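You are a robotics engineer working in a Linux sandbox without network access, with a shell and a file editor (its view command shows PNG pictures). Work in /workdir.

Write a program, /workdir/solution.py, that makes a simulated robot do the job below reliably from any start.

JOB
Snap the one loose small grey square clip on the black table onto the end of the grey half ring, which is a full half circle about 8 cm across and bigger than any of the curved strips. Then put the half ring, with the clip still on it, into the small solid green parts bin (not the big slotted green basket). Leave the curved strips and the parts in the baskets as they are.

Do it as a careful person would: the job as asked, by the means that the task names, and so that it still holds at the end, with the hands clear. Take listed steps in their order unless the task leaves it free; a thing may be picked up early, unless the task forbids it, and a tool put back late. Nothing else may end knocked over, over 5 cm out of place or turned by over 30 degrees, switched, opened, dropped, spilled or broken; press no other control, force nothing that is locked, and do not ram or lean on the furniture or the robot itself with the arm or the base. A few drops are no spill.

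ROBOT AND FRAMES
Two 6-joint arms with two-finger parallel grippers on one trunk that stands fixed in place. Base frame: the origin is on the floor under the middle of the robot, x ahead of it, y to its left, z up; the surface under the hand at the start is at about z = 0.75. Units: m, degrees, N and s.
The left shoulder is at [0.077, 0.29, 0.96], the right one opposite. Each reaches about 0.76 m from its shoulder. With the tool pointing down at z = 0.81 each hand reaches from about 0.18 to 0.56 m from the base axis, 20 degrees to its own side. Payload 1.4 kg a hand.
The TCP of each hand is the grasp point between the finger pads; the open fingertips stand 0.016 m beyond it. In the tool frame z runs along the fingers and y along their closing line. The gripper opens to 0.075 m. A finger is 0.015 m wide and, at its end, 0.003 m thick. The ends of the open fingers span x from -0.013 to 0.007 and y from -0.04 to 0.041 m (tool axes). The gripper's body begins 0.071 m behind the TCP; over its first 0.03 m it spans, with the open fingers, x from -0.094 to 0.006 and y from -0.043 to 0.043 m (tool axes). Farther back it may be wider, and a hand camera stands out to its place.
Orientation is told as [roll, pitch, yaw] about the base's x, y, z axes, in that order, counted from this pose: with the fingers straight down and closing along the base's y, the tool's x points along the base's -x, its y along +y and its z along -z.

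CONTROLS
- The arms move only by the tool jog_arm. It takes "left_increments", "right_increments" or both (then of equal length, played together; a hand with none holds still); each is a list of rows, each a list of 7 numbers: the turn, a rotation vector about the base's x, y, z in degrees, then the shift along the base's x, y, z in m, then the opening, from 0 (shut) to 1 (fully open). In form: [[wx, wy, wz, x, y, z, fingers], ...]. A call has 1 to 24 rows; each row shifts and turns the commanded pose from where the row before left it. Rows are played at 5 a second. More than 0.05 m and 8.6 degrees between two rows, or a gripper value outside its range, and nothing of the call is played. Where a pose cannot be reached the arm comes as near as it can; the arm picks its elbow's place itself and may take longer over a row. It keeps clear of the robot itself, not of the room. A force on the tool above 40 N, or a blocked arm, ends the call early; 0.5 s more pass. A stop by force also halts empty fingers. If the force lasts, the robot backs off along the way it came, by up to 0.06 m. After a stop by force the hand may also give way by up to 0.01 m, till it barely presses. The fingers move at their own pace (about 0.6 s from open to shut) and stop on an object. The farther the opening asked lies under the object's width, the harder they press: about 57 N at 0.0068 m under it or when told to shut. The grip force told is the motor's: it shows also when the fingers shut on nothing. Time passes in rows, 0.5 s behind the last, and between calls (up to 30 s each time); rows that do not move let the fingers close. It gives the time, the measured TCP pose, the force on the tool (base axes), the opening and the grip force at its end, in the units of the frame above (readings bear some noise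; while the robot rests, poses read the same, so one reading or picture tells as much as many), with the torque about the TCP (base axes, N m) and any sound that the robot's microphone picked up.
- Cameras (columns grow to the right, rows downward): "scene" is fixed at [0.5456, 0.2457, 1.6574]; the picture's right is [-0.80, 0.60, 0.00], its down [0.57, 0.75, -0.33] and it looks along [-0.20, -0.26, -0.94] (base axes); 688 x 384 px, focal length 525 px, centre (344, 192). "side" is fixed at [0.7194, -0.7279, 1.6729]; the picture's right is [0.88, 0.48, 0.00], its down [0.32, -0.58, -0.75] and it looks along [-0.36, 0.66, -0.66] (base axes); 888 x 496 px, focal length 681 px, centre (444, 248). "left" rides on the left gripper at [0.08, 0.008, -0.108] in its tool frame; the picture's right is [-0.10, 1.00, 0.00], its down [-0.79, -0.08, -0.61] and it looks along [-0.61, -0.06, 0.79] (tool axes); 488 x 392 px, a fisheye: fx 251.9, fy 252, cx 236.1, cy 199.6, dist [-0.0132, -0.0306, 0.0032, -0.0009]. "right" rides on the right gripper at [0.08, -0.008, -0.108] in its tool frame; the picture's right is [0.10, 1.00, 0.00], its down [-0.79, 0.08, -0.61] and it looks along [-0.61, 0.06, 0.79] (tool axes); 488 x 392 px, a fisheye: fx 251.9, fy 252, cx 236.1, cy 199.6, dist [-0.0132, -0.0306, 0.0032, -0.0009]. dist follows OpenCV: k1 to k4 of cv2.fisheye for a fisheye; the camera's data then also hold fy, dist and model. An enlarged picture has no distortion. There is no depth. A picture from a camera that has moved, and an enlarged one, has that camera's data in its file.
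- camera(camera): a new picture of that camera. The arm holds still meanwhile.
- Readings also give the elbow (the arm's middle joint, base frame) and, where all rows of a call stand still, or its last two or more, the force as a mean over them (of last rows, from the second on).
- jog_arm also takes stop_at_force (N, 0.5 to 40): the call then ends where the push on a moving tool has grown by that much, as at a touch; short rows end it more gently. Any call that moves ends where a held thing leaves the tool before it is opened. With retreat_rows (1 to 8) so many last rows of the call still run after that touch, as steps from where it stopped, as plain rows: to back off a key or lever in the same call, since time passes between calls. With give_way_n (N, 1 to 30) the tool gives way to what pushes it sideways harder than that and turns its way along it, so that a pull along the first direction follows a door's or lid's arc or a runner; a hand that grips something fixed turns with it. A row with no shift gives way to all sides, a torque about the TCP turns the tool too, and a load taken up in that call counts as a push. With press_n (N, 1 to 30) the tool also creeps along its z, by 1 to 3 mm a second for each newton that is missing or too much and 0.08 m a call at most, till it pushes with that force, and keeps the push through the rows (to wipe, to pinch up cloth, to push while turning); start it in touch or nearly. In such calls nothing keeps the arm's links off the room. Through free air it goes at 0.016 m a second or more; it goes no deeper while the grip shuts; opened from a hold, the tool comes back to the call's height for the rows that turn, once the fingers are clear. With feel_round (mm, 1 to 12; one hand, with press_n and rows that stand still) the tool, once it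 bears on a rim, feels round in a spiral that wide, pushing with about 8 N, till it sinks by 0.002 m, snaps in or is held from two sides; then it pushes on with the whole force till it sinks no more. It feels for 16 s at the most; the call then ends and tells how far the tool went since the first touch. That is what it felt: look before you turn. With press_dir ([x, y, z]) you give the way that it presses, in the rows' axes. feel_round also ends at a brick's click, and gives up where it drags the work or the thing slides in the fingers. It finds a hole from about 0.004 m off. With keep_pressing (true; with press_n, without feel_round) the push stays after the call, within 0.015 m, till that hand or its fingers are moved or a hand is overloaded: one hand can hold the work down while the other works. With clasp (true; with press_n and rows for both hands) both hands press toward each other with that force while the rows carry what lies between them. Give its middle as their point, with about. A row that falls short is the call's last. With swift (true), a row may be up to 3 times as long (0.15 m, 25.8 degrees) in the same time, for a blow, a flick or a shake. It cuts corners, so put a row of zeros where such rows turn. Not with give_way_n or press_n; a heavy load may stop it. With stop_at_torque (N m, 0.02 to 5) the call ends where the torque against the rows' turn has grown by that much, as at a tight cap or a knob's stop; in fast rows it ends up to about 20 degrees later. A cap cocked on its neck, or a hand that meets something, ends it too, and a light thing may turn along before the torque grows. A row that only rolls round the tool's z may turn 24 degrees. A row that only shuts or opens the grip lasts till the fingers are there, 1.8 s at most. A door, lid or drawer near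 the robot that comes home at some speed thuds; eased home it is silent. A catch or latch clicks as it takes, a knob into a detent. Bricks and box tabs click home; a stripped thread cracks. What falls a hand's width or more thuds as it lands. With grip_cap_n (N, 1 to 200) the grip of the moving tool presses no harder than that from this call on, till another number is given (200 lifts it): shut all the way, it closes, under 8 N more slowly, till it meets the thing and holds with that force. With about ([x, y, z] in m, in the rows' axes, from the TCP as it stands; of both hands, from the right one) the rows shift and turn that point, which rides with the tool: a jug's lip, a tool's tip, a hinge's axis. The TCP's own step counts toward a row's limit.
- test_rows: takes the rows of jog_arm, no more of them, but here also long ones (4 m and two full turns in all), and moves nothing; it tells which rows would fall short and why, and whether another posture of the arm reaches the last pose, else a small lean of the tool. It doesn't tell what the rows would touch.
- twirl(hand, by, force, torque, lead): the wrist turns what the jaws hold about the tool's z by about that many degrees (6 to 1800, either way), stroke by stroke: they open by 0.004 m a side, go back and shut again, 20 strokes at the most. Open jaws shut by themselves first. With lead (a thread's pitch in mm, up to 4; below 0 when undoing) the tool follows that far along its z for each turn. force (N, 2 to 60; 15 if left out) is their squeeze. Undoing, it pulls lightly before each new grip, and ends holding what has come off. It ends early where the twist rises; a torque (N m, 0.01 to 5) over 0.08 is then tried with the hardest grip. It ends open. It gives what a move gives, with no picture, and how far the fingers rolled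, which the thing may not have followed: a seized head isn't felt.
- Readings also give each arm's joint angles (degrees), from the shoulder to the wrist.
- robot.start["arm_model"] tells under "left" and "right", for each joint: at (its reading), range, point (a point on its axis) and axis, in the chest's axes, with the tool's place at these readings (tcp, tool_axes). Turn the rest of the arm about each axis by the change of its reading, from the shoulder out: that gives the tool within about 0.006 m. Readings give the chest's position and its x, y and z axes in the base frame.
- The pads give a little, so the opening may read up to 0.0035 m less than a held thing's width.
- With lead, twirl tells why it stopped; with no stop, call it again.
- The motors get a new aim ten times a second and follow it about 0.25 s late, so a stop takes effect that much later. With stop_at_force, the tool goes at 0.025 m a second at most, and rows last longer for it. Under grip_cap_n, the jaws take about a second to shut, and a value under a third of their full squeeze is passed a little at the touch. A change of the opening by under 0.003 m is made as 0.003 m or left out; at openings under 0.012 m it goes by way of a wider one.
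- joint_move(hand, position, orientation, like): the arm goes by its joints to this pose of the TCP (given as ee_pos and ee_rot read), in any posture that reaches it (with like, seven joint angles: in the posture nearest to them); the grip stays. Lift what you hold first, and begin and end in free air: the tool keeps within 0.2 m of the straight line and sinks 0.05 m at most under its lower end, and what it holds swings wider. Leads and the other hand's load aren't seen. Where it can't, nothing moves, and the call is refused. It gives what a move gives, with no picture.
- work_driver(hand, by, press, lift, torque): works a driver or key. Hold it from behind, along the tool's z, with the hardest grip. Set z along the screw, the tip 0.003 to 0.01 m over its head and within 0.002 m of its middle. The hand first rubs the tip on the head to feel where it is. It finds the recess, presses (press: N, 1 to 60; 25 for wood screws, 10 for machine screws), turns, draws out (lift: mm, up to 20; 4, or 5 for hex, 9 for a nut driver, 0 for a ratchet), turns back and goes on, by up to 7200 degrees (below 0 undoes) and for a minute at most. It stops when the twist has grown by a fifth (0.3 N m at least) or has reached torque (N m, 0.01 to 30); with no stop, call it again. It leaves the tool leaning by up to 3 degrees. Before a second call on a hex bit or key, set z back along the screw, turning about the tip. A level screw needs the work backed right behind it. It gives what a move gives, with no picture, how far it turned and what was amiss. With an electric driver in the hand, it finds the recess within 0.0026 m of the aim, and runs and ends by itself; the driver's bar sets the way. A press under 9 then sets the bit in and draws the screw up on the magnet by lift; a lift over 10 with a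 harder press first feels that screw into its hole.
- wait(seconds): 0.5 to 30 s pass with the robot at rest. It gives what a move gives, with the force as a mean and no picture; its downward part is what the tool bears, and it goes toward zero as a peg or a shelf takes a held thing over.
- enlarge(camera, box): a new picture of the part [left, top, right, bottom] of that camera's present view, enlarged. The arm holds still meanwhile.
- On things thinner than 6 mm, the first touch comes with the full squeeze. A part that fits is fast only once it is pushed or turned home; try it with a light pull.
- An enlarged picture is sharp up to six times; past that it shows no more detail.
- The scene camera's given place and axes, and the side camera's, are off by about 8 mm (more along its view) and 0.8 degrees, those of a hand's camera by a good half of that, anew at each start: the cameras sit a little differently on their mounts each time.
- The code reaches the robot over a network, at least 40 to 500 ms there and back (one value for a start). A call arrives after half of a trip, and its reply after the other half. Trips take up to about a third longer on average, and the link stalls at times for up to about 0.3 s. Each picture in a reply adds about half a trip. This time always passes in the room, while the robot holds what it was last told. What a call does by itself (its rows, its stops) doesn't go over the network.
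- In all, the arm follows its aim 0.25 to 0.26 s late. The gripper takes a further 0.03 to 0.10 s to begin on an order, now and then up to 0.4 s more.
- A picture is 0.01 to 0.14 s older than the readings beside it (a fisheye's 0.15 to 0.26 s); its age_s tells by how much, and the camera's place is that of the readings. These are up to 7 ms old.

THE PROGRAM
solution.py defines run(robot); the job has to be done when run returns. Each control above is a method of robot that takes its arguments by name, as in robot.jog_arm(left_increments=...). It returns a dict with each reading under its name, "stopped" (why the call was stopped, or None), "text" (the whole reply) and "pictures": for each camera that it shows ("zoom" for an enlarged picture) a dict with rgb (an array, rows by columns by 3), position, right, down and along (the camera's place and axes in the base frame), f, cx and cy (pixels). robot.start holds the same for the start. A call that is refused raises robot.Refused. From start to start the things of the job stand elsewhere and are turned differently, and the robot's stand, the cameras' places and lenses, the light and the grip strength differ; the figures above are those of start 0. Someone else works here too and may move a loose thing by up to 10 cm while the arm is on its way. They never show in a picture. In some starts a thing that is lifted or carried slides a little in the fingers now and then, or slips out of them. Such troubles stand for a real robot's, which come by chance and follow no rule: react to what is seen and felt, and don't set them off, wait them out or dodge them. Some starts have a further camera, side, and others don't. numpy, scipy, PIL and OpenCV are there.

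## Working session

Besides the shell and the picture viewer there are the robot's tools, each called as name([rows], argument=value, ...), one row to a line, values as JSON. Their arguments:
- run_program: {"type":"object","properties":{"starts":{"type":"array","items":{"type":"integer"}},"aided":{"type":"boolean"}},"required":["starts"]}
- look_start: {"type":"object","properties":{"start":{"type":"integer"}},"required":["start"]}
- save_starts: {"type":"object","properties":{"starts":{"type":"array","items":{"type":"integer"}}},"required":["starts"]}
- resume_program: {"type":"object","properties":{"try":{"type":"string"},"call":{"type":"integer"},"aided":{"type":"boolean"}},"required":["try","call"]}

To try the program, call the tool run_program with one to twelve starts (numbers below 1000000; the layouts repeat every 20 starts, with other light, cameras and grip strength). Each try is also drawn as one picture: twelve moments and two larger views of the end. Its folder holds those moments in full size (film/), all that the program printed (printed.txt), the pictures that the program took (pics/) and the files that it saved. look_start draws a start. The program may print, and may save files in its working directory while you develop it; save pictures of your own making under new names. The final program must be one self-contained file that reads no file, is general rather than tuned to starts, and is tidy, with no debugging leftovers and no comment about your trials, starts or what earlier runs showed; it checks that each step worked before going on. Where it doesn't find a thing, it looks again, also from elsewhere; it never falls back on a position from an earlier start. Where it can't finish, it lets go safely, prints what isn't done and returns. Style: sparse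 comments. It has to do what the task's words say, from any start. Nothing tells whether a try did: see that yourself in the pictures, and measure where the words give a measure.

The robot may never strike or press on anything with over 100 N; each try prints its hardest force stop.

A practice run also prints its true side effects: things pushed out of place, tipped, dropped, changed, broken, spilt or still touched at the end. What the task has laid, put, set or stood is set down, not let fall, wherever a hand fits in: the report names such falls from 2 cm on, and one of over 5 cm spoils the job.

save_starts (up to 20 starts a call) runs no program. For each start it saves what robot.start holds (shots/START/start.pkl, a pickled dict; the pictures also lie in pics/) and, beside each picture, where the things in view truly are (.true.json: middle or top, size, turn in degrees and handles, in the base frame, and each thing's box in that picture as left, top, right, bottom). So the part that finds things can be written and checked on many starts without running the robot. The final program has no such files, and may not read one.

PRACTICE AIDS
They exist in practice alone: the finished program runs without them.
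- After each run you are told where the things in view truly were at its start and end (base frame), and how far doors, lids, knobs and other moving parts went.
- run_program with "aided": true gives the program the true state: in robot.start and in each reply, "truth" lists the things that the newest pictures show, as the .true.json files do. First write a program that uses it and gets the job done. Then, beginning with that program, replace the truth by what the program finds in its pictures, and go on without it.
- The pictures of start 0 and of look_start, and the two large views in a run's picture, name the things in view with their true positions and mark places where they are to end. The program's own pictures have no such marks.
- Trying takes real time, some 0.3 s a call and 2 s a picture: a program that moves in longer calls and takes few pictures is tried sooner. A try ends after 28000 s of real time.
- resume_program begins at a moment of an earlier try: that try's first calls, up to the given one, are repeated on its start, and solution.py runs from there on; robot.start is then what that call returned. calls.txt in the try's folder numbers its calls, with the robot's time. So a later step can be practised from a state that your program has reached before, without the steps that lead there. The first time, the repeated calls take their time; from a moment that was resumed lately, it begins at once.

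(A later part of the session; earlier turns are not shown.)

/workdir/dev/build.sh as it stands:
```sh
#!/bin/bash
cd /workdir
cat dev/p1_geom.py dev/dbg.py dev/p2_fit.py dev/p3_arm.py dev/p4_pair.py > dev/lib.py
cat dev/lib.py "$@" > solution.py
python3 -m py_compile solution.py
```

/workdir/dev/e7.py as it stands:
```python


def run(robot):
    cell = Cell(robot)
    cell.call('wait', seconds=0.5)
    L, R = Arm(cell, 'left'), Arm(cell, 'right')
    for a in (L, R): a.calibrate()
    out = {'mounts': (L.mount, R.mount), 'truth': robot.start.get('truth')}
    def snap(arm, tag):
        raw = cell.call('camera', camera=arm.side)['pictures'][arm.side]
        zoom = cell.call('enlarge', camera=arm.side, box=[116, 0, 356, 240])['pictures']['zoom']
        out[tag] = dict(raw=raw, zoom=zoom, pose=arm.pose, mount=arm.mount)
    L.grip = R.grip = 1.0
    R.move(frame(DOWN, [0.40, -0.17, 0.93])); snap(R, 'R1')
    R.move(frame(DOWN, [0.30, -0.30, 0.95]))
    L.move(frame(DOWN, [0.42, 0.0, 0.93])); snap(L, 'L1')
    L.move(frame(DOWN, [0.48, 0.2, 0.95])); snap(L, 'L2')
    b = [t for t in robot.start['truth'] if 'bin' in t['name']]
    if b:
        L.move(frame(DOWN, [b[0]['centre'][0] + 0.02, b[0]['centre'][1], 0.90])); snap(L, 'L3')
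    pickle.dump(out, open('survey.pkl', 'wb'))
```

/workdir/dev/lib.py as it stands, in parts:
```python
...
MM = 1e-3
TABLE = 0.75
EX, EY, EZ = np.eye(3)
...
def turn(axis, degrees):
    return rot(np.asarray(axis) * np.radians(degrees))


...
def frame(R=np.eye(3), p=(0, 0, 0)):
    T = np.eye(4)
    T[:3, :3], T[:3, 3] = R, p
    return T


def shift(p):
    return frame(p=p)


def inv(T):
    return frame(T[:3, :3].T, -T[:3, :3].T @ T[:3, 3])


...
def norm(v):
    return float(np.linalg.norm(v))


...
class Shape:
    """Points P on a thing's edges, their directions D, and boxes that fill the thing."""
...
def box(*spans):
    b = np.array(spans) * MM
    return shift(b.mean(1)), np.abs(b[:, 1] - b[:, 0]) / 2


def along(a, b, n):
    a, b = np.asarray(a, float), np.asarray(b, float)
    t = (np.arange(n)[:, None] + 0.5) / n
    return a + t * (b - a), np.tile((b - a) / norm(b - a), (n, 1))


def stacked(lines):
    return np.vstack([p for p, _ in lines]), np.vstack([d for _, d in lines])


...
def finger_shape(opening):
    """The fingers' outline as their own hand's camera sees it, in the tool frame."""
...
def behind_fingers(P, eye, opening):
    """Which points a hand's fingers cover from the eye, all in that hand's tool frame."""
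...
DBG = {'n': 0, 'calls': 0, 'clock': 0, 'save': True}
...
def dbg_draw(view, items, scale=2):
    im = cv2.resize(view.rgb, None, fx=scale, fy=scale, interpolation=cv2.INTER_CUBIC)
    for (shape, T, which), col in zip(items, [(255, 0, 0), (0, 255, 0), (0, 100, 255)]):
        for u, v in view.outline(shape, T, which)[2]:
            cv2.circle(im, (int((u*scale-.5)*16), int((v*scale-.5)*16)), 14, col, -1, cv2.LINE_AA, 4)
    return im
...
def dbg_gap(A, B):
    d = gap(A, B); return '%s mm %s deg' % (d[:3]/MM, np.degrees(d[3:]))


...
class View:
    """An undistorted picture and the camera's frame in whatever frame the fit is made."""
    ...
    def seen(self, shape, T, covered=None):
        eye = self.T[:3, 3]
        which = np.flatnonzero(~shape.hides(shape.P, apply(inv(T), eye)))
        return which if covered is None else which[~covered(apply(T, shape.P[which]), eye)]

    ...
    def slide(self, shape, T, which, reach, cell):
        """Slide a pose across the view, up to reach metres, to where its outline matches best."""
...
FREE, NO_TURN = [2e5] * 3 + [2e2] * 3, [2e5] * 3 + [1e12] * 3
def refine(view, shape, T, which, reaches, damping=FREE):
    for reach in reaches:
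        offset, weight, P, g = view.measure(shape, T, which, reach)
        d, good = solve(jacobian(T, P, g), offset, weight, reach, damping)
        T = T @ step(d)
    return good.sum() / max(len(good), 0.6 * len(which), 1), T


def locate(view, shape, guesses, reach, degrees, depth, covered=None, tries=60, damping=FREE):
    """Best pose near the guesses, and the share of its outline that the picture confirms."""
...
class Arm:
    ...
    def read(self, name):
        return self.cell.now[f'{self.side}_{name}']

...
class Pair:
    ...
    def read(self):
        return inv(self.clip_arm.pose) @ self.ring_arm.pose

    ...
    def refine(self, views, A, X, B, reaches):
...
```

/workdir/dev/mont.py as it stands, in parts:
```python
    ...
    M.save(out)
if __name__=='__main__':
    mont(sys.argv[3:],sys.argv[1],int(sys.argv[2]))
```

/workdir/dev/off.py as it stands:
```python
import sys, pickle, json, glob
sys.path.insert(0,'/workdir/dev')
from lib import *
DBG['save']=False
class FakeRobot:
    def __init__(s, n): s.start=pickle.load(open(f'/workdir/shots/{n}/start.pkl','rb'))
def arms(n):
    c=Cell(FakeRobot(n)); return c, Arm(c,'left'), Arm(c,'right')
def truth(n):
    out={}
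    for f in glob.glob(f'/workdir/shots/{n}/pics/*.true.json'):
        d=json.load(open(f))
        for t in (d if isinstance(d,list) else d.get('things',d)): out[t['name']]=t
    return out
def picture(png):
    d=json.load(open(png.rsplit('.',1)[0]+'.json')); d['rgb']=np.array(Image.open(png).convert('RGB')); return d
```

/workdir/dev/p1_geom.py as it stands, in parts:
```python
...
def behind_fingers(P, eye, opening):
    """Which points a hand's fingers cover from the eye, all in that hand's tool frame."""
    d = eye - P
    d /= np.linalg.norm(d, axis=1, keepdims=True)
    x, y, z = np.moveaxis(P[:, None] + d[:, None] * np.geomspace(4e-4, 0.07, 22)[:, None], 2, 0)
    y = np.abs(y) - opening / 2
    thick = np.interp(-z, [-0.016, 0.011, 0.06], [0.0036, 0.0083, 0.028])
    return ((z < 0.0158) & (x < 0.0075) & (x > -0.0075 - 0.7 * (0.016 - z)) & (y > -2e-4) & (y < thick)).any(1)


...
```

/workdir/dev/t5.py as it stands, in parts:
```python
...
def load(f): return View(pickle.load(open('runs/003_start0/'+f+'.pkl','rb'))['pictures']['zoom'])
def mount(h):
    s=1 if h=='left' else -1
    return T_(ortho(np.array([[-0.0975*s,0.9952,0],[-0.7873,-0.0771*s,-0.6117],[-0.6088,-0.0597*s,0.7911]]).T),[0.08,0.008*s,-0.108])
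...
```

View /tmp/m.png

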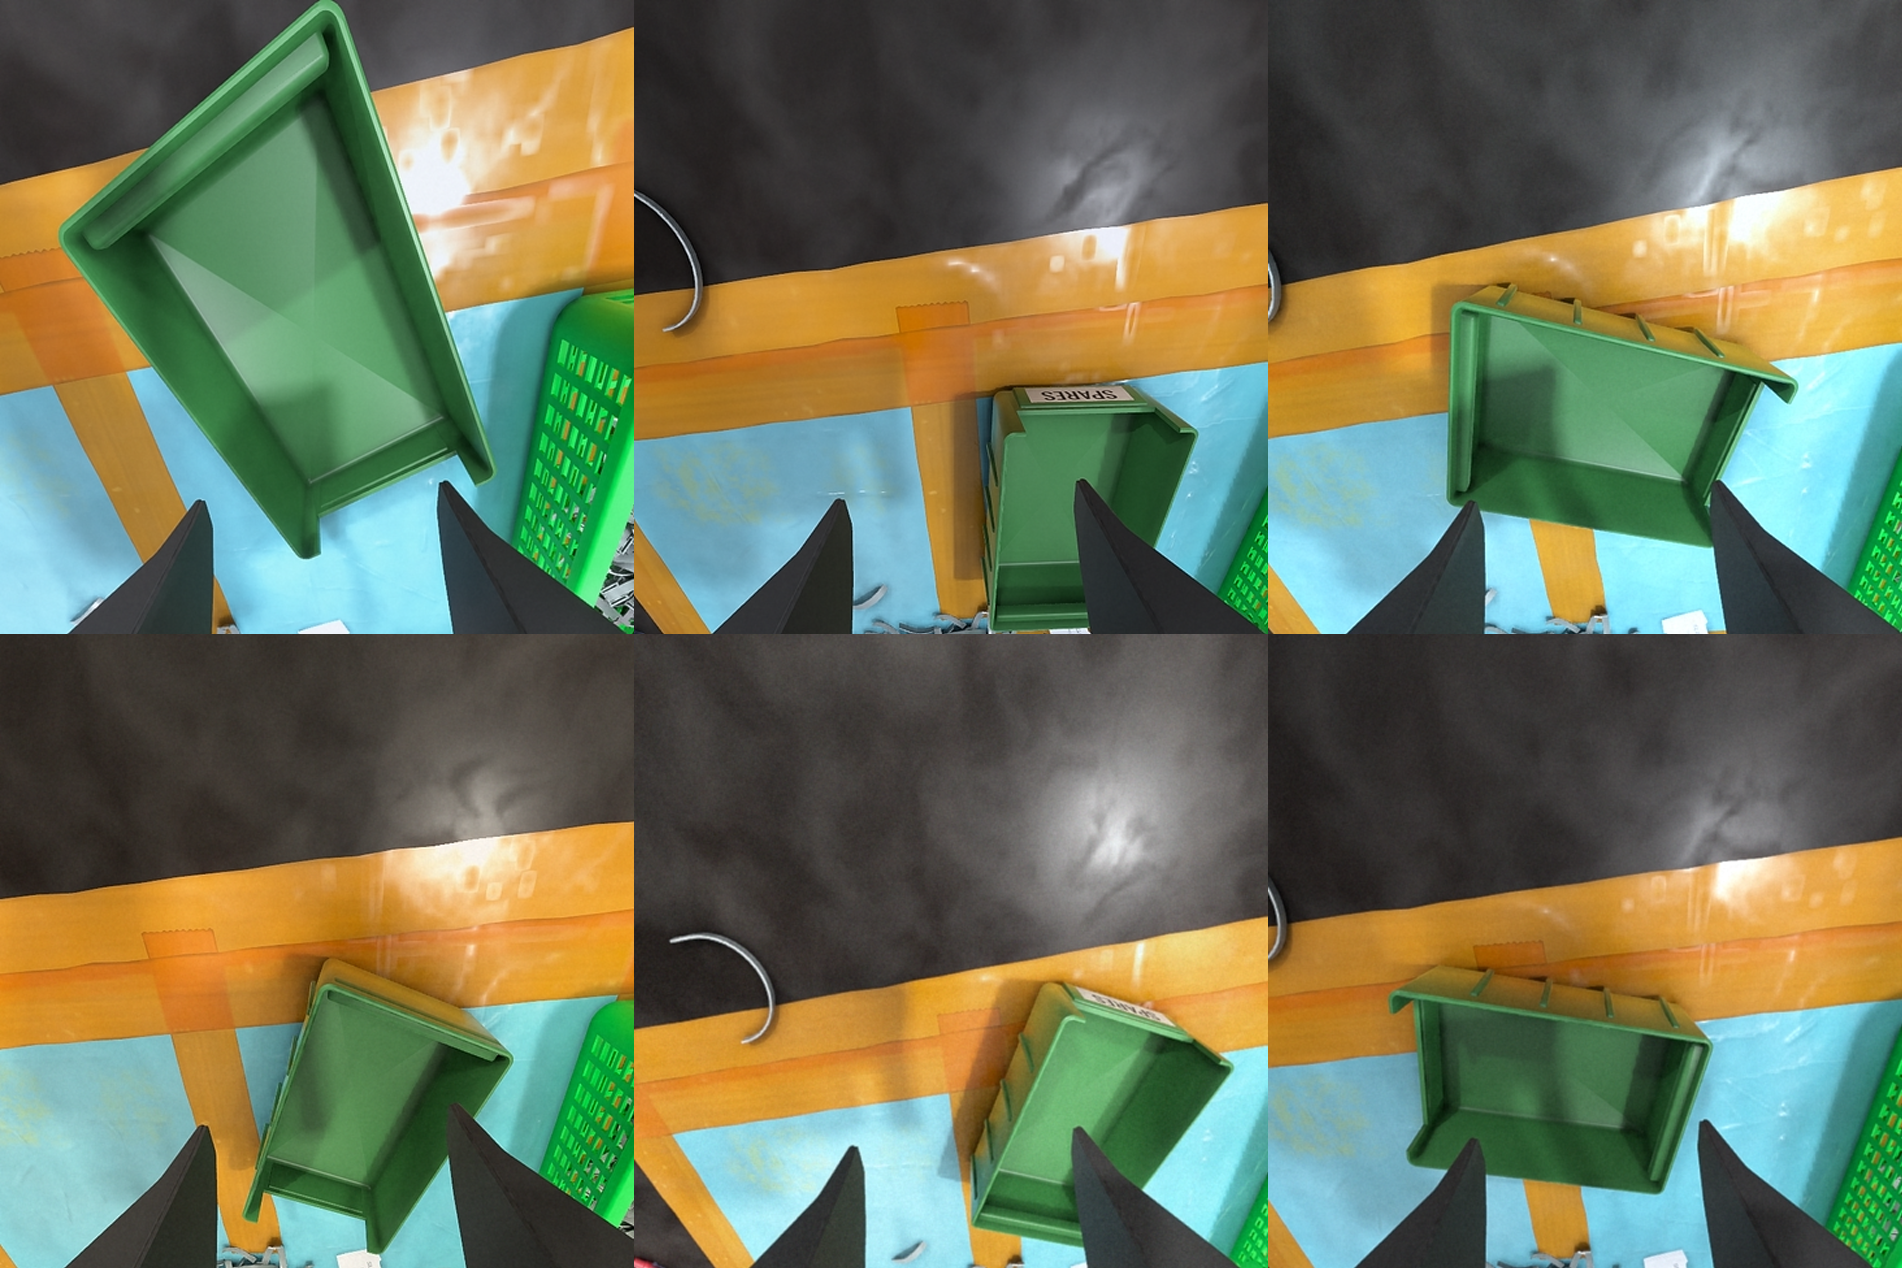

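```bash
cd /workdir; cat > dev/r.py <<'E'
from off import *
def bin_shape(W=52.5,Ln=83,t=3,h=40,ck=9,fl=4, Wb=None, Lb=None):
    Wb=Wb or W; Lb=Lb or Ln
    boxes=[box((-Wb,Wb),(-Lb,Lb),(0,fl)), box((-Wb,Wb),(Lb-t,Lb),(0,74)), box((-Wb,Wb),(-Lb,t-Lb),(0,h-1))]
    for s in (1,-1): boxes+=[box((s*(Wb-t),s*Wb),(-Lb,Lb),(0,74))]
    seg=[]
    for s in (1,-1):
        seg+=[((s*W,-Ln+6,75),(s*W,Ln-6,75)),((s*(W-t),-Ln+6,75),(s*(W-t),Ln-6,75)),((s*Wb,-Lb+6,0),(s*Wb,Lb-6,0)),((s*(Wb-t),-Lb+6,fl),(s*(Wb-t),Lb-6,fl)),
          ((-Wb+6,s*Lb,0),(Wb-6,s*Lb,0)),((-Wb+6,s*(Lb-t),fl),(Wb-6,s*(Lb-t),fl)), ((s*(W-ck),-Ln,h),(s*(W-ck),-Ln,75))]
    seg+=[((-W+6,Ln,75),(W-6,Ln,75)),((-W+6,Ln-t,75),(W-6,Ln-t,75)),((-W+ck,-Ln,h),(W-ck,-Ln,h))]
    return Shape(boxes,*stacked([along(np.array(a)*MM,np.array(b)*MM,int(norm(np.subtract(a,b))/4)) for a,b in seg]))
if __name__=='__main__':
  B=bin_shape()
  ims=[]
  for s,k in ((1,'L3'),(5,'L3'),(8,'L3'),(11,'L3'),(2,'L3'),(3,'L3')):
    d=pickle.load(open(f'/workdir/runs/025_start{s}/survey.pkl','rb'))[k]
    b=truth(s)['green spare bin']; T=frame(turn(EZ,b['yaw']),[*b['centre'][:2],TABLE])
    v=View(d['zoom'],d['mount'])
    sc,F=locate(v,B,[inv(d['pose'])@T],0.03,5,0.015,lambda P,e: behind_fingers(P,e,0.075),60)
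    print(s,round(sc,2),dbg_gap(T,d['pose']@F))
    ims.append(cv2.resize(DBG['last'],None,fx=.68,fy=.68,interpolation=cv2.INTER_AREA))
  Image.fromarray(np.vstack([np.hstack(ims[:3]),np.hstack(ims[3:])])).save('/tmp/m.png')
E
python3 dev/r.py
```

```text
1 0.47 [ 0.7   0.17 -2.38] mm [0.4  0.67 1.86] deg
5 0.5 [16.68  0.71  7.07] mm [-0.16 -0.25 -0.56] deg
8 0.52 [-2.08  5.42  2.68] mm [ 2.4   2.97 -0.18] deg
11 0.55 [3.21 4.11 5.29] mm [ 0.43 -4.04 -1.69] deg
2 0.55 [ 0.53 -6.82 -2.68] mm [-1.55  1.56  1.11] deg
3 0.54 [ 4.06 -1.92  2.69] mm [ 1.18 -4.12 -0.59] deg
```

View /tmp/m.png

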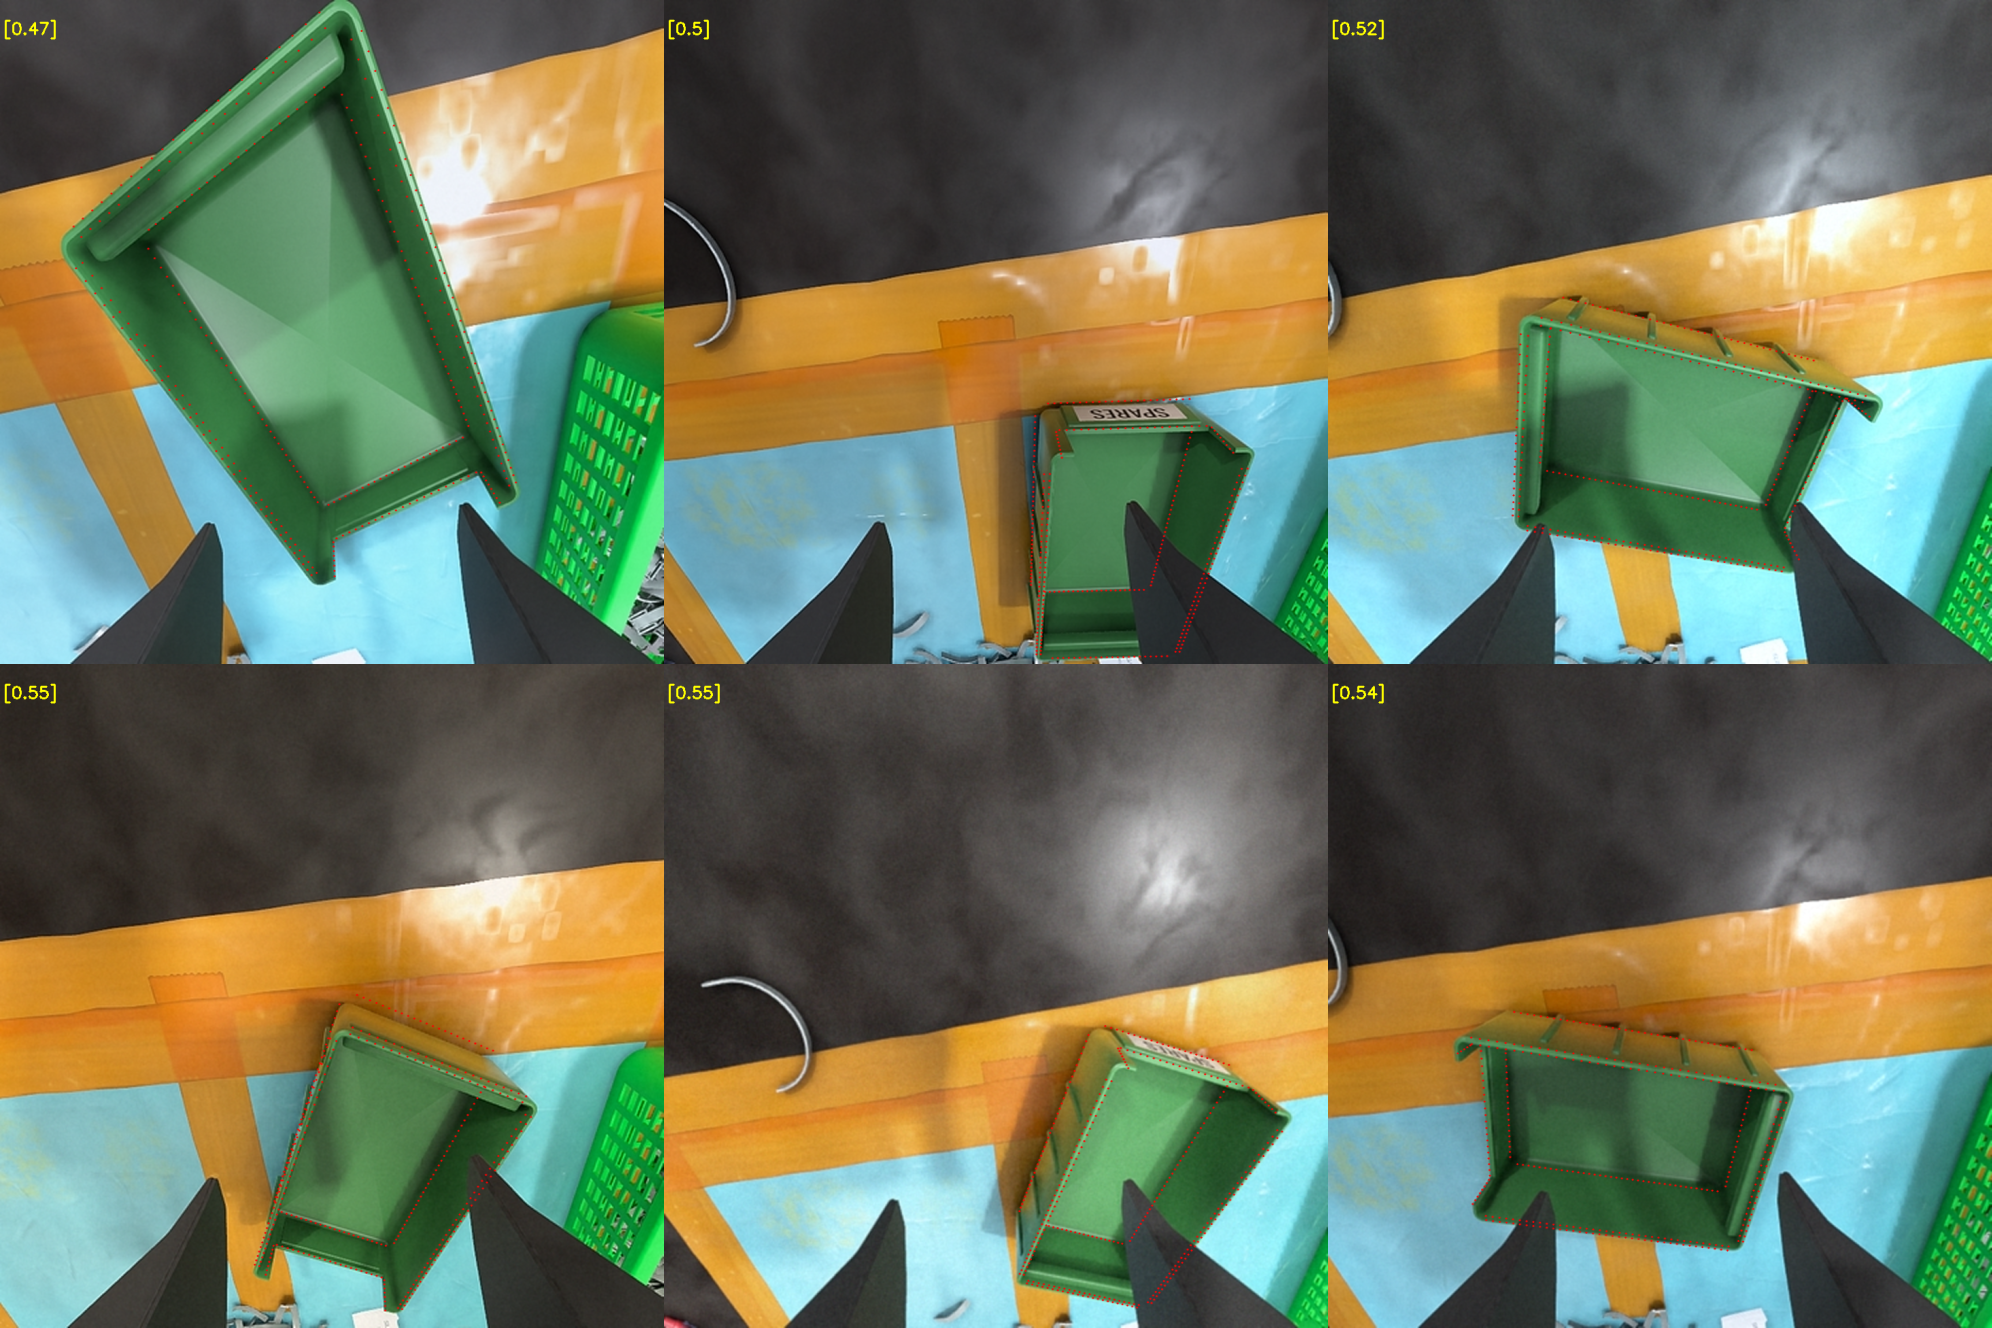

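```bash
cd /workdir; python3 - <<'E'
s=open('dev/p1_geom.py').read()
s=s.replace("""    x, y, z = np.moveaxis(P[:, None] + d[:, None] * np.geomspace(4e-4, 0.07, 22)[:, None], 2, 0)
""","""    P = P + d * np.maximum(-(P * d).sum(1, keepdims=True) - 0.02, 0)
    x, y, z = np.moveaxis(P[:, None] + d[:, None] * np.geomspace(4e-4, 0.07, 26)[:, None], 2, 0)
""")
open('dev/p1_geom.py','w').write(s)
E
dev/build.sh dev/e7.py; cat > dev/r2.py <<'E'
from r import *
P=dict(W=52.5,Ln=83,t=3,h=40,ck=9,fl=4,Wb=49,Lb=79)
data=[]
cov=lambda P,e: behind_fingers(P,e,0.075)
B=bin_shape(**P)
for s in (1,2,3,5,8,11):
  for k in ('L2','L3'):
    d=pickle.load(open(f'/workdir/runs/025_start{s}/survey.pkl','rb'))[k]
    b=truth(s)['green spare bin']; T=frame(turn(EZ,b['yaw']),[*b['centre'][:2],TABLE])
    v=View(d['zoom'],d['mount'])
    data.append([v,locate(v,B,[inv(d['pose'])@T],0.03,5,0.015,cov,60)[1],T,d['pose']])
def total(P,keep=False):
    B=bin_shape(**P); sc=[]
    for d in data:
        s,T=refine(d[0],B,d[1],d[0].seen(B,d[1],cov),(5,4,3,2,2)); sc.append(s)
        if keep: d[1]=T
    return np.mean(sc)
best=total(P,True)
for stp in (2,2,1,1,0.5,0.5):
    for k in P:
        if k=='Ln': continue
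        for sg in (1,-1):
            while True:
                Q=dict(P); Q[k]+=sg*stp
                s=total(Q)
                if s>best+1e-3: P=Q; best=max(s,total(P,True))
                else: break
    print(round(best,3),P)
B=bin_shape(**P); ims=[]
for d in data[1::2]:
    print(dbg_gap(d[2],d[3]@d[1]))
    ims.append(cv2.resize(dbg_draw(d[0],[(B,d[1],d[0].seen(B,d[1],cov))]),None,fx=.68,fy=.68,interpolation=cv2.INTER_AREA))
Image.fromarray(np.vstack([np.hstack(ims[:3]),np.hstack(ims[3:])])).save('/tmp/m.png')
E
time python3 dev/r2.py
```

```text
0.71 {'W': 52.5, 'Ln': 83, 't': -1, 'h': 38, 'ck': 9, 'fl': 2, 'Wb': 49, 'Lb': 79}
0.71 {'W': 52.5, 'Ln': 83, 't': -1, 'h': 38, 'ck': 9, 'fl': 2, 'Wb': 49, 'Lb': 79}
0.82 {'W': 52.5, 'Ln': 83, 't': 0, 'h': 39, 'ck': 10, 'fl': 1, 'Wb': 48, 'Lb': 79}
0.82 {'W': 52.5, 'Ln': 83, 't': 0, 'h': 39, 'ck': 10, 'fl': 1, 'Wb': 48, 'Lb': 79}
0.825 {'W': 53.0, 'Ln': 83, 't': 0, 'h': 39, 'ck': 10, 'fl': 1, 'Wb': 48, 'Lb': 79}
0.825 {'W': 53.0, 'Ln': 83, 't': 0, 'h': 39, 'ck': 10, 'fl': 1, 'Wb': 48, 'Lb': 79}
[-0.21 -2.24 -2.37] mm [-0.06  0.05  1.74] deg
[ 3.88 -8.21 -0.38] mm [ 0.62 -0.57  0.13] deg
[ 2.11 -2.39  3.34] mm [-1.13 -2.42 -1.68] deg
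[16.74  1.34  3.68] mm [ 2.21 -2.73 -1.71] deg
[-0.62  4.46  2.49] mm [1.73 1.41 0.24] deg
[0.17 2.06 6.34] mm [ 1.18 -1.76 -1.15] deg
real	0m13.798s
user	0m13.534s
sys	0m0.156s
```

View /tmp/m.png

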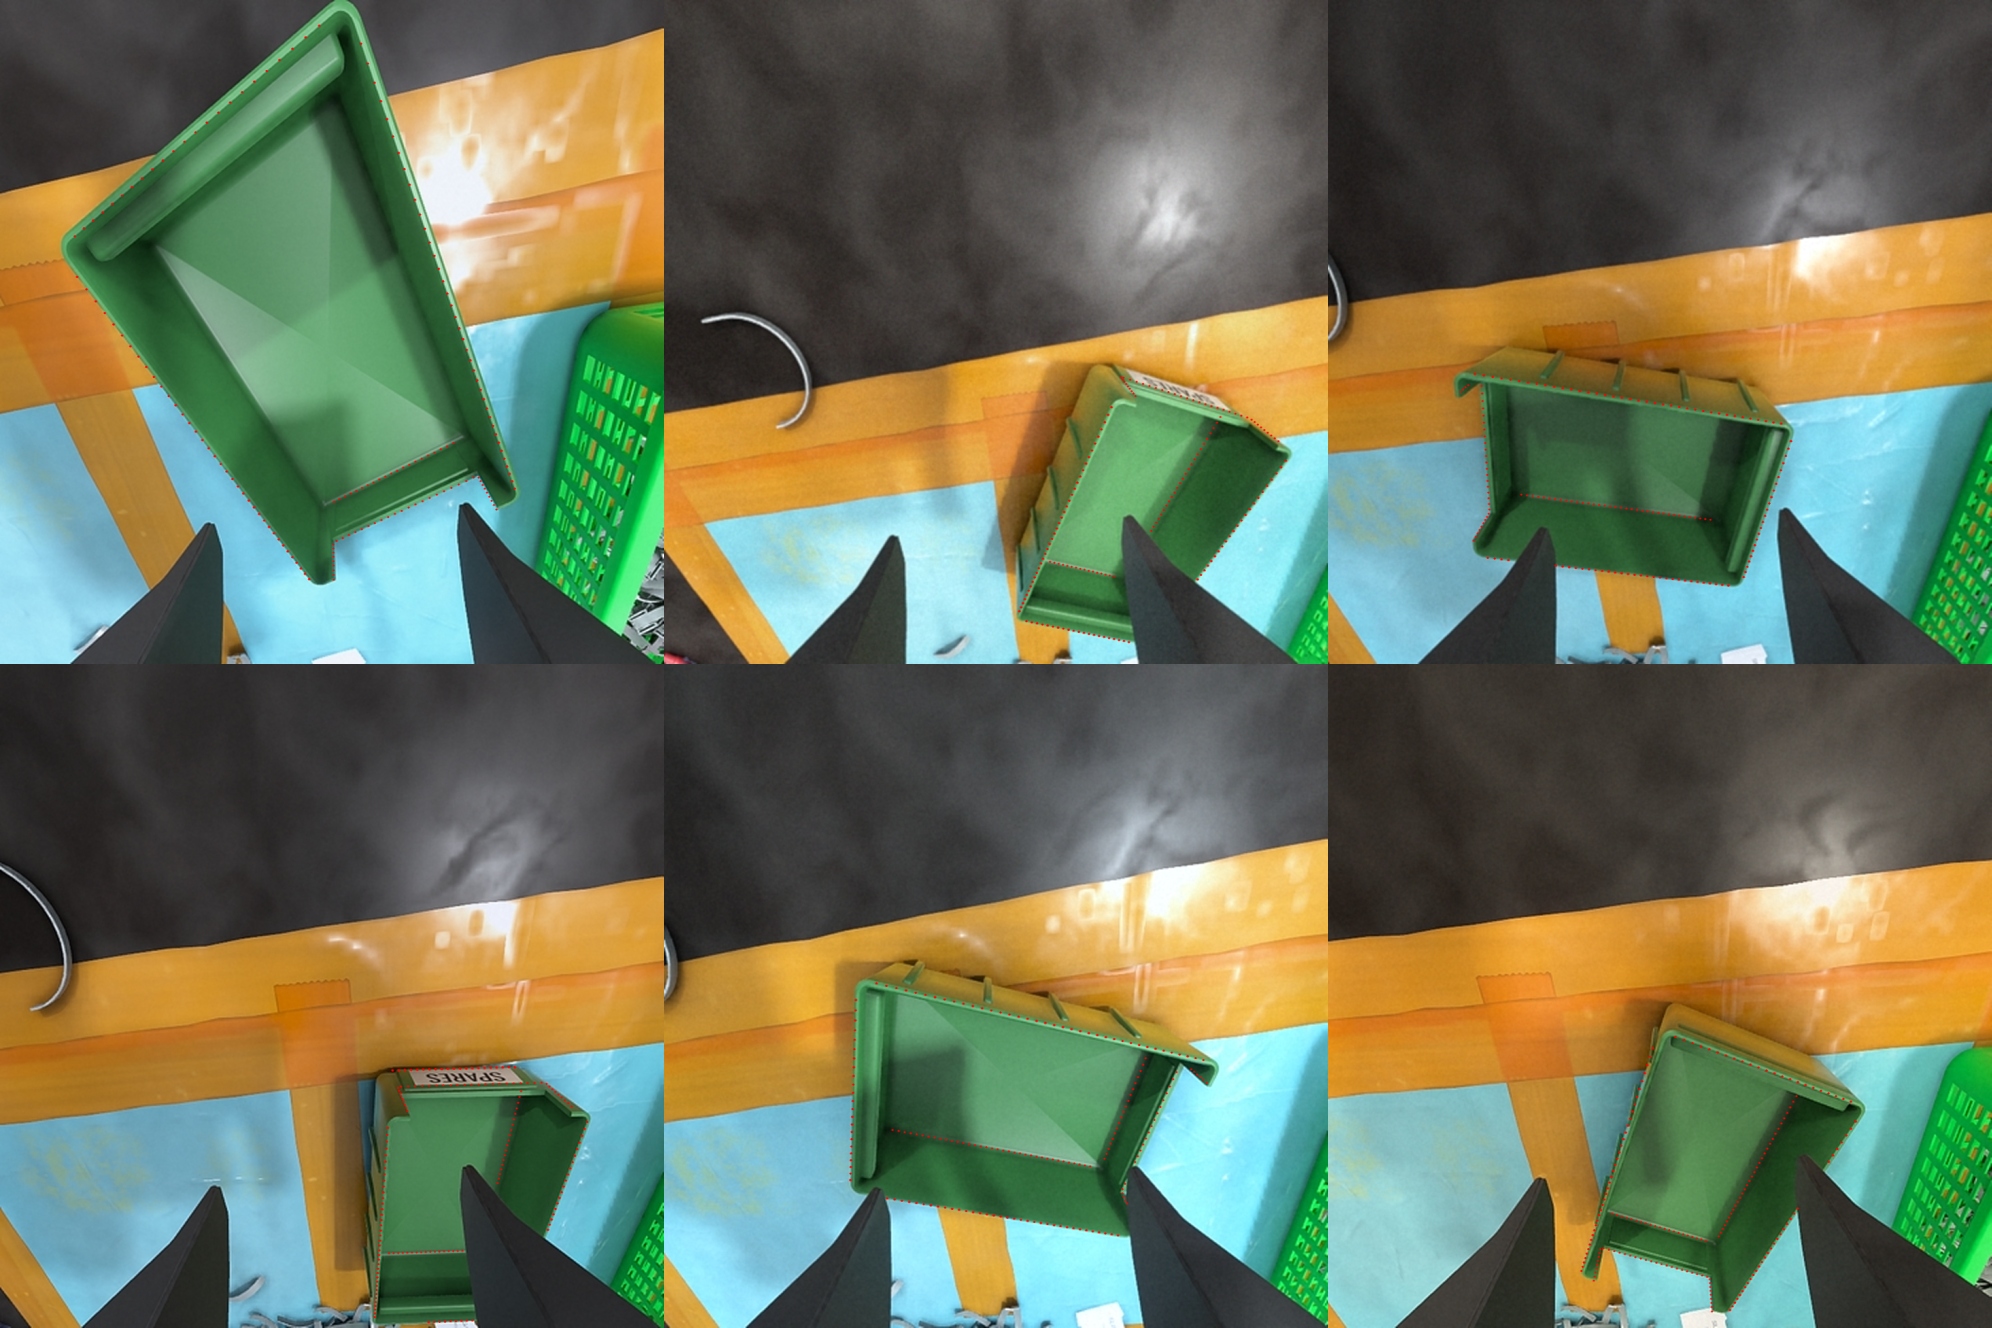

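```bash
cd /workdir; cat > dev/r.py <<'E'
from off import *
ims=[]
for s in (1,2,3,5,8,11):
    c,L,R=arms(s)
    for a,f in ((L,'003'),(R,'006')):
        v=View(picture(f'/workdir/runs/025_start{s}/pics/{f}_zoom.png'),a.mount)
        F=finger_shape(0.03); ray=a.mount[:3,3]/norm(a.mount[:3,3]); which=np.arange(len(F.P))
        out=[]
        for d in np.arange(-18,18.1,1.5)*MM:
            sc,T=v.slide(F,shift(ray*d),which,0.014,2)
            sc2,T=refine(v,F,T,which,(4,3,2,2),NO_TURN)
            out.append((sc2,sc,d,T))
        out.sort(key=lambda o:-o[0])
        print(s,a.side,out[0][3][:3,3]/MM,' '.join('%.2f(%.1f)'%(o[0],o[3][:3,3]@ray/MM) for o in out[:12:2]))
        ims.append(dbg_draw(v,[(F,out[0][3],which)])[250:750,100:900])
Image.fromarray(np.vstack([np.hstack(ims[k:k+3]) for k in (0,3,6,9)])).resize((1800,1500)).save('/tmp/m.png')
E
time python3 dev/r.py
```

```text
1 left [ 5.52  0.89 -7.14] 0.63(9.1) 0.61(8.6) 0.59(5.9) 0.59(8.3) 0.54(12.0) 0.52(4.1)
1 right [-3.48  5.    0.81] 0.66(-3.0) 0.66(-2.9) 0.66(-3.0) 0.66(-2.9) 0.66(-2.9) 0.60(-3.4)
2 left [-6.19  2.94  2.21] 0.73(-5.3) 0.73(-5.3) 0.73(-5.3) 0.73(-5.3) 0.73(-5.3) 0.72(-5.3)
2 right [-4.78  5.41 -0.76] 0.73(-2.5) 0.73(-2.5) 0.73(-2.5) 0.73(-2.5) 0.51(-5.6) 0.46(-17.8)
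3 left [-2.58  2.04  1.2 ] 0.81(-2.4) 0.81(-2.4) 0.80(-2.4) 0.80(-2.4) 0.80(-2.4) 0.80(-2.4)
3 right [ 1.19 -2.63  0.6 ] 0.68(0.4) 0.68(0.6) 0.68(0.6) 0.68(0.6) 0.68(0.6) 0.68(0.5)
5 left [ 4.27  3.11 -4.84] 0.67(6.6) 0.66(6.8) 0.65(6.7) 0.65(6.9) 0.65(6.6) 0.51(1.1)
5 right [-3.44  4.71 11.47] 0.57(-11.5) 0.57(-11.5) 0.57(-11.5) 0.53(-5.9) 0.52(-6.0) 0.47(-8.8)
8 left [ 3.63  2.62 -4.82] 0.79(6.2) 0.79(6.2) 0.79(6.2) 0.78(6.2) 0.78(6.2) 0.78(6.1)
8 right [-2.2  -1.72 -1.5 ] 0.75(-0.0) 0.75(-0.0) 0.75(-0.0) 0.75(-0.0) 0.75(-0.0) 0.74(-0.1)
11 left [ 6.42  5.84 -5.03] 0.79(8.3) 0.79(8.3) 0.79(8.3) 0.79(8.3) 0.79(8.3) 0.54(6.9)
11 right [ 2.43  1.99 -1.14] 0.66(2.3) 0.66(2.2) 0.66(2.2) 0.66(2.2) 0.66(2.2) 0.65(1.9)
real	0m5.009s
user	0m4.132s
sys	0m0.280s
```

View /tmp/m.png

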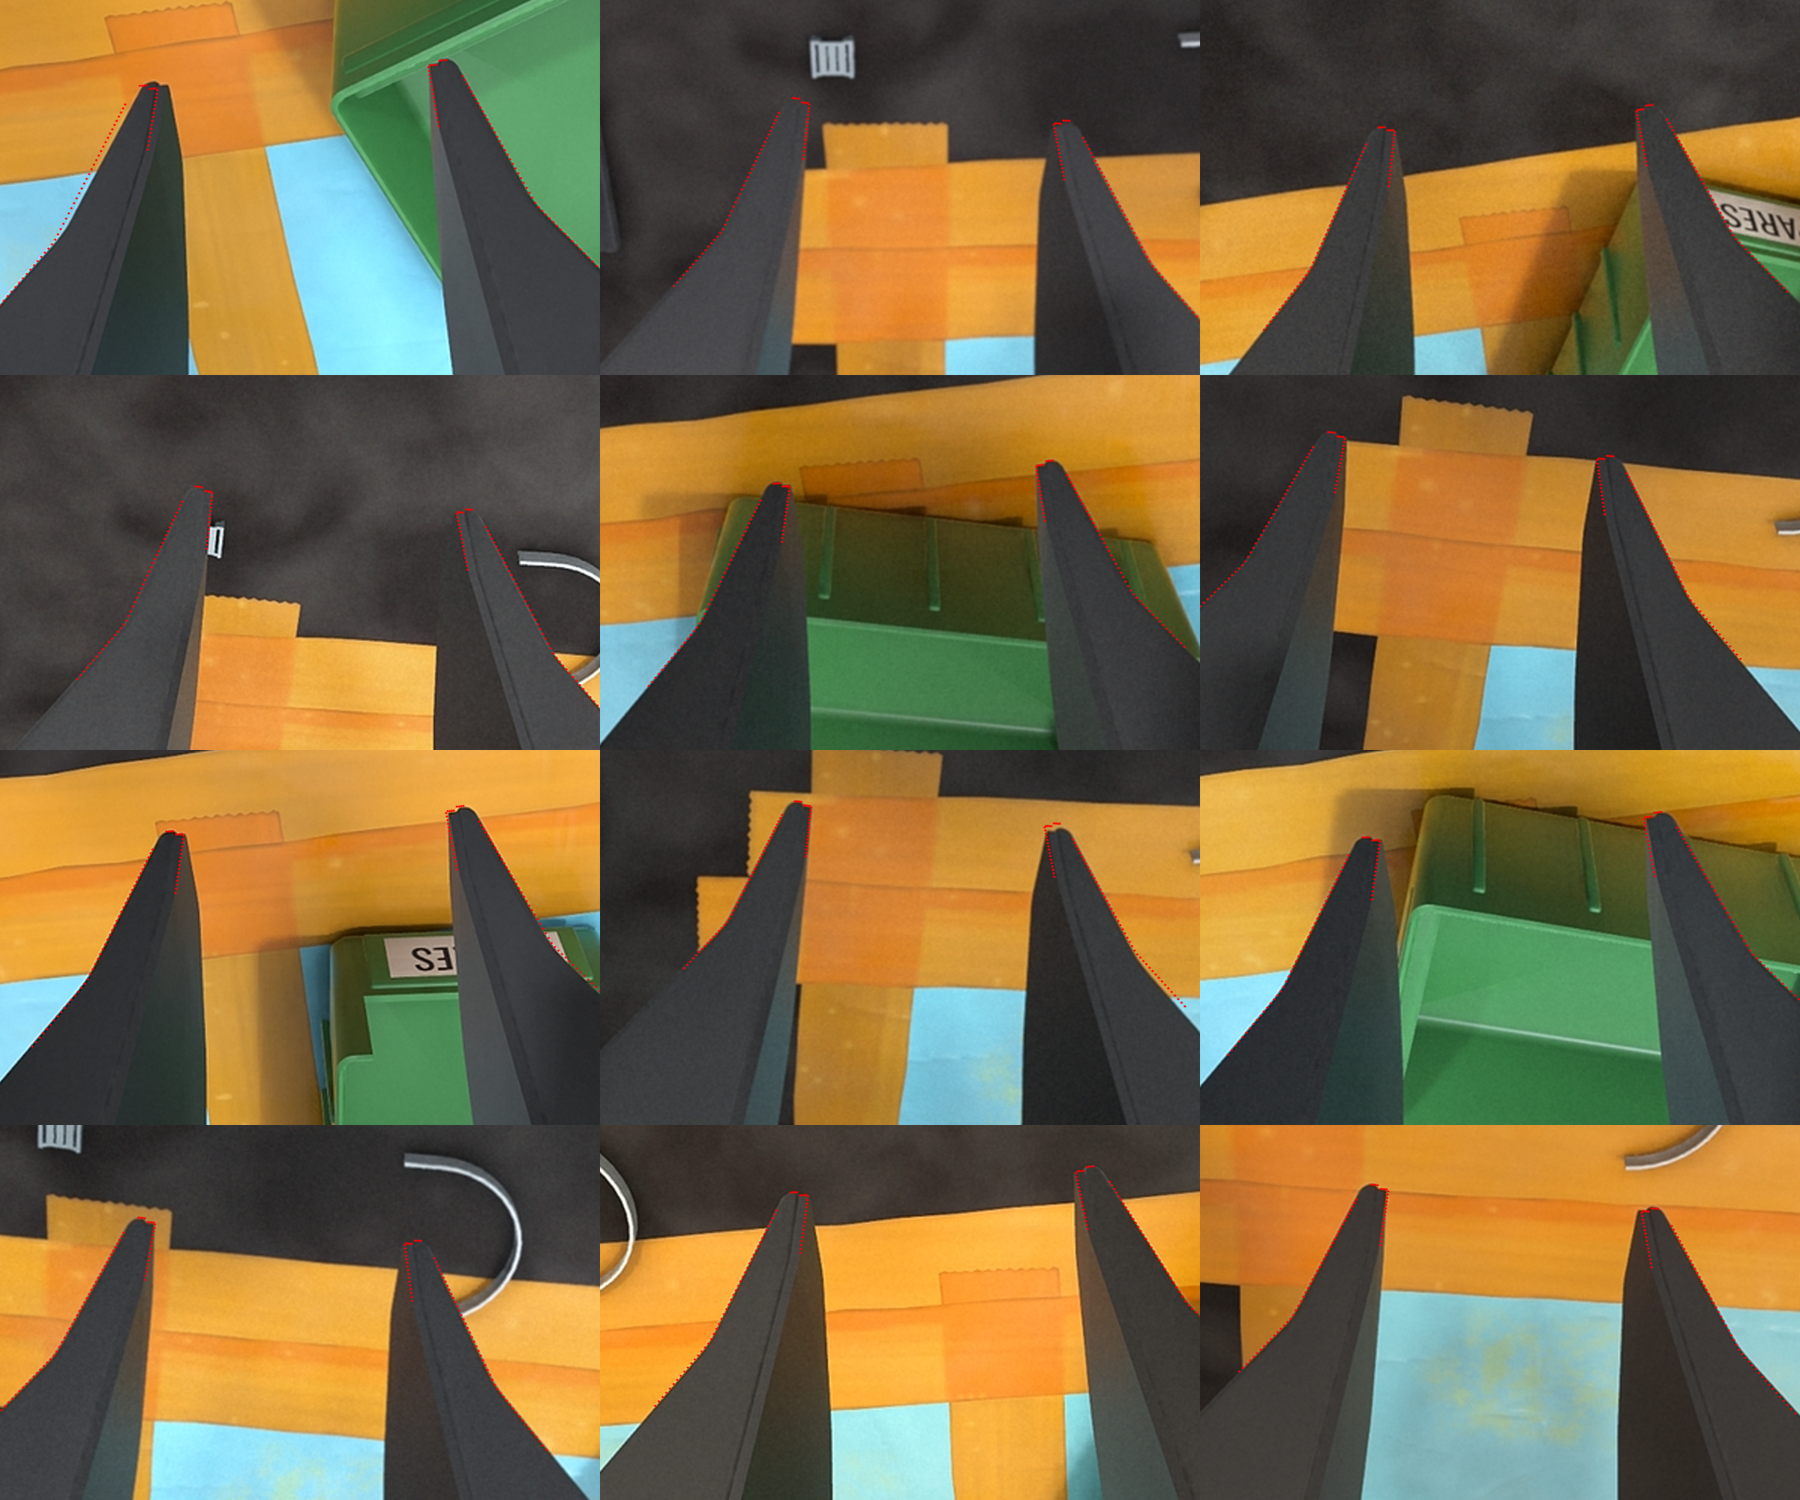

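```bash
cd /workdir; head -8 runs/025_start1/calls.txt | cut -c1-300; cat > dev/r.py <<'E'
from off import *
ims=[]
for s in (1,2,3,5,8,11):
    c,L,R=arms(s)
    for a,f in ((L,'003'),(R,'006')):
        v=View(picture(f'/workdir/runs/025_start{s}/pics/{f}_zoom.png'),a.mount)
        ray=a.mount[:3,3]/norm(a.mount[:3,3]); 
        res=[]
        for o in np.arange(26,34.1,1):
          F=finger_shape(o*MM);which=np.arange(len(F.P))
          out=[]
          for d in np.arange(-18,18.1,3)*MM:
            sc,T=v.slide(F,shift(ray*d),which,0.014,2)
            sc2,T=refine(v,F,T,which,(4,3,2,2),NO_TURN)
            out.append((sc2,sc,d,T))
          b=max(out,key=lambda o:o[0]); res.append('%.2f(%.0f)'%(b[0],b[3][:3,3]@ray/MM))
        print(s,a.side[0],*res)
E
time python3 dev/r.py
```

```text
1 1.1 s wait
2 3.0 s jog_arm
3 3.2 s enlarge
4 5.6 s jog_arm
5 5.8 s enlarge
6 8.7 s jog_arm
7 8.9 s camera
8 9.1 s enlarge
1 l 0.49(17) 0.52(11) 0.55(13) 0.63(10) 0.63(9) 0.60(1) 0.63(-3) 0.57(-6) 0.53(-4)
1 r 0.54(8) 0.55(5) 0.59(3) 0.65(0) 0.66(-3) 0.69(-6) 0.62(-10) 0.56(-12) 0.56(-14)
2 l 0.60(6) 0.59(3) 0.59(0) 0.62(-1) 0.73(-5) 0.70(-9) 0.61(-12) 0.57(-14) 0.59(-17)
2 r 0.53(9) 0.54(6) 0.60(6) 0.67(1) 0.73(-3) 0.66(-7) 0.57(-9) 0.54(-11) 0.53(-15)
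3 l 0.62(9) 0.62(6) 0.61(4) 0.77(2) 0.81(-2) 0.71(-7) 0.64(-11) 0.58(-15) 0.57(-13)
3 r 0.60(12) 0.60(9) 0.61(8) 0.68(4) 0.68(1) 0.62(-3) 0.57(-5) 0.56(-7) 0.57(-9)
5 l 0.56(16) 0.60(13) 0.61(15) 0.66(11) 0.66(7) 0.74(3) 0.71(-1) 0.60(-5) 0.57(-13)
5 r 0.57(6) 0.60(2) 0.56(-0) 0.56(-8) 0.57(-12) 0.55(-16) 0.56(-17) 0.55(-22) 0.47(-16)
8 l 0.60(16) 0.61(14) 0.61(11) 0.69(10) 0.79(6) 0.75(3) 0.70(-1) 0.63(-5) 0.61(-9)
8 r 0.63(10) 0.66(7) 0.64(5) 0.65(3) 0.75(-0) 0.77(-4) 0.67(-8) 0.62(-9) 0.64(-11)
11 l 0.62(19) 0.63(16) 0.61(14) 0.76(12) 0.79(8) 0.68(4) 0.61(4) 0.61(1) 0.61(-1)
11 r 0.51(11) 0.54(11) 0.58(10) 0.67(6) 0.66(2) 0.66(-2) 0.63(-6) 0.57(-10) 0.54(-7)
real	0m6.771s
user	0m6.632s
sys	0m0.075s
```

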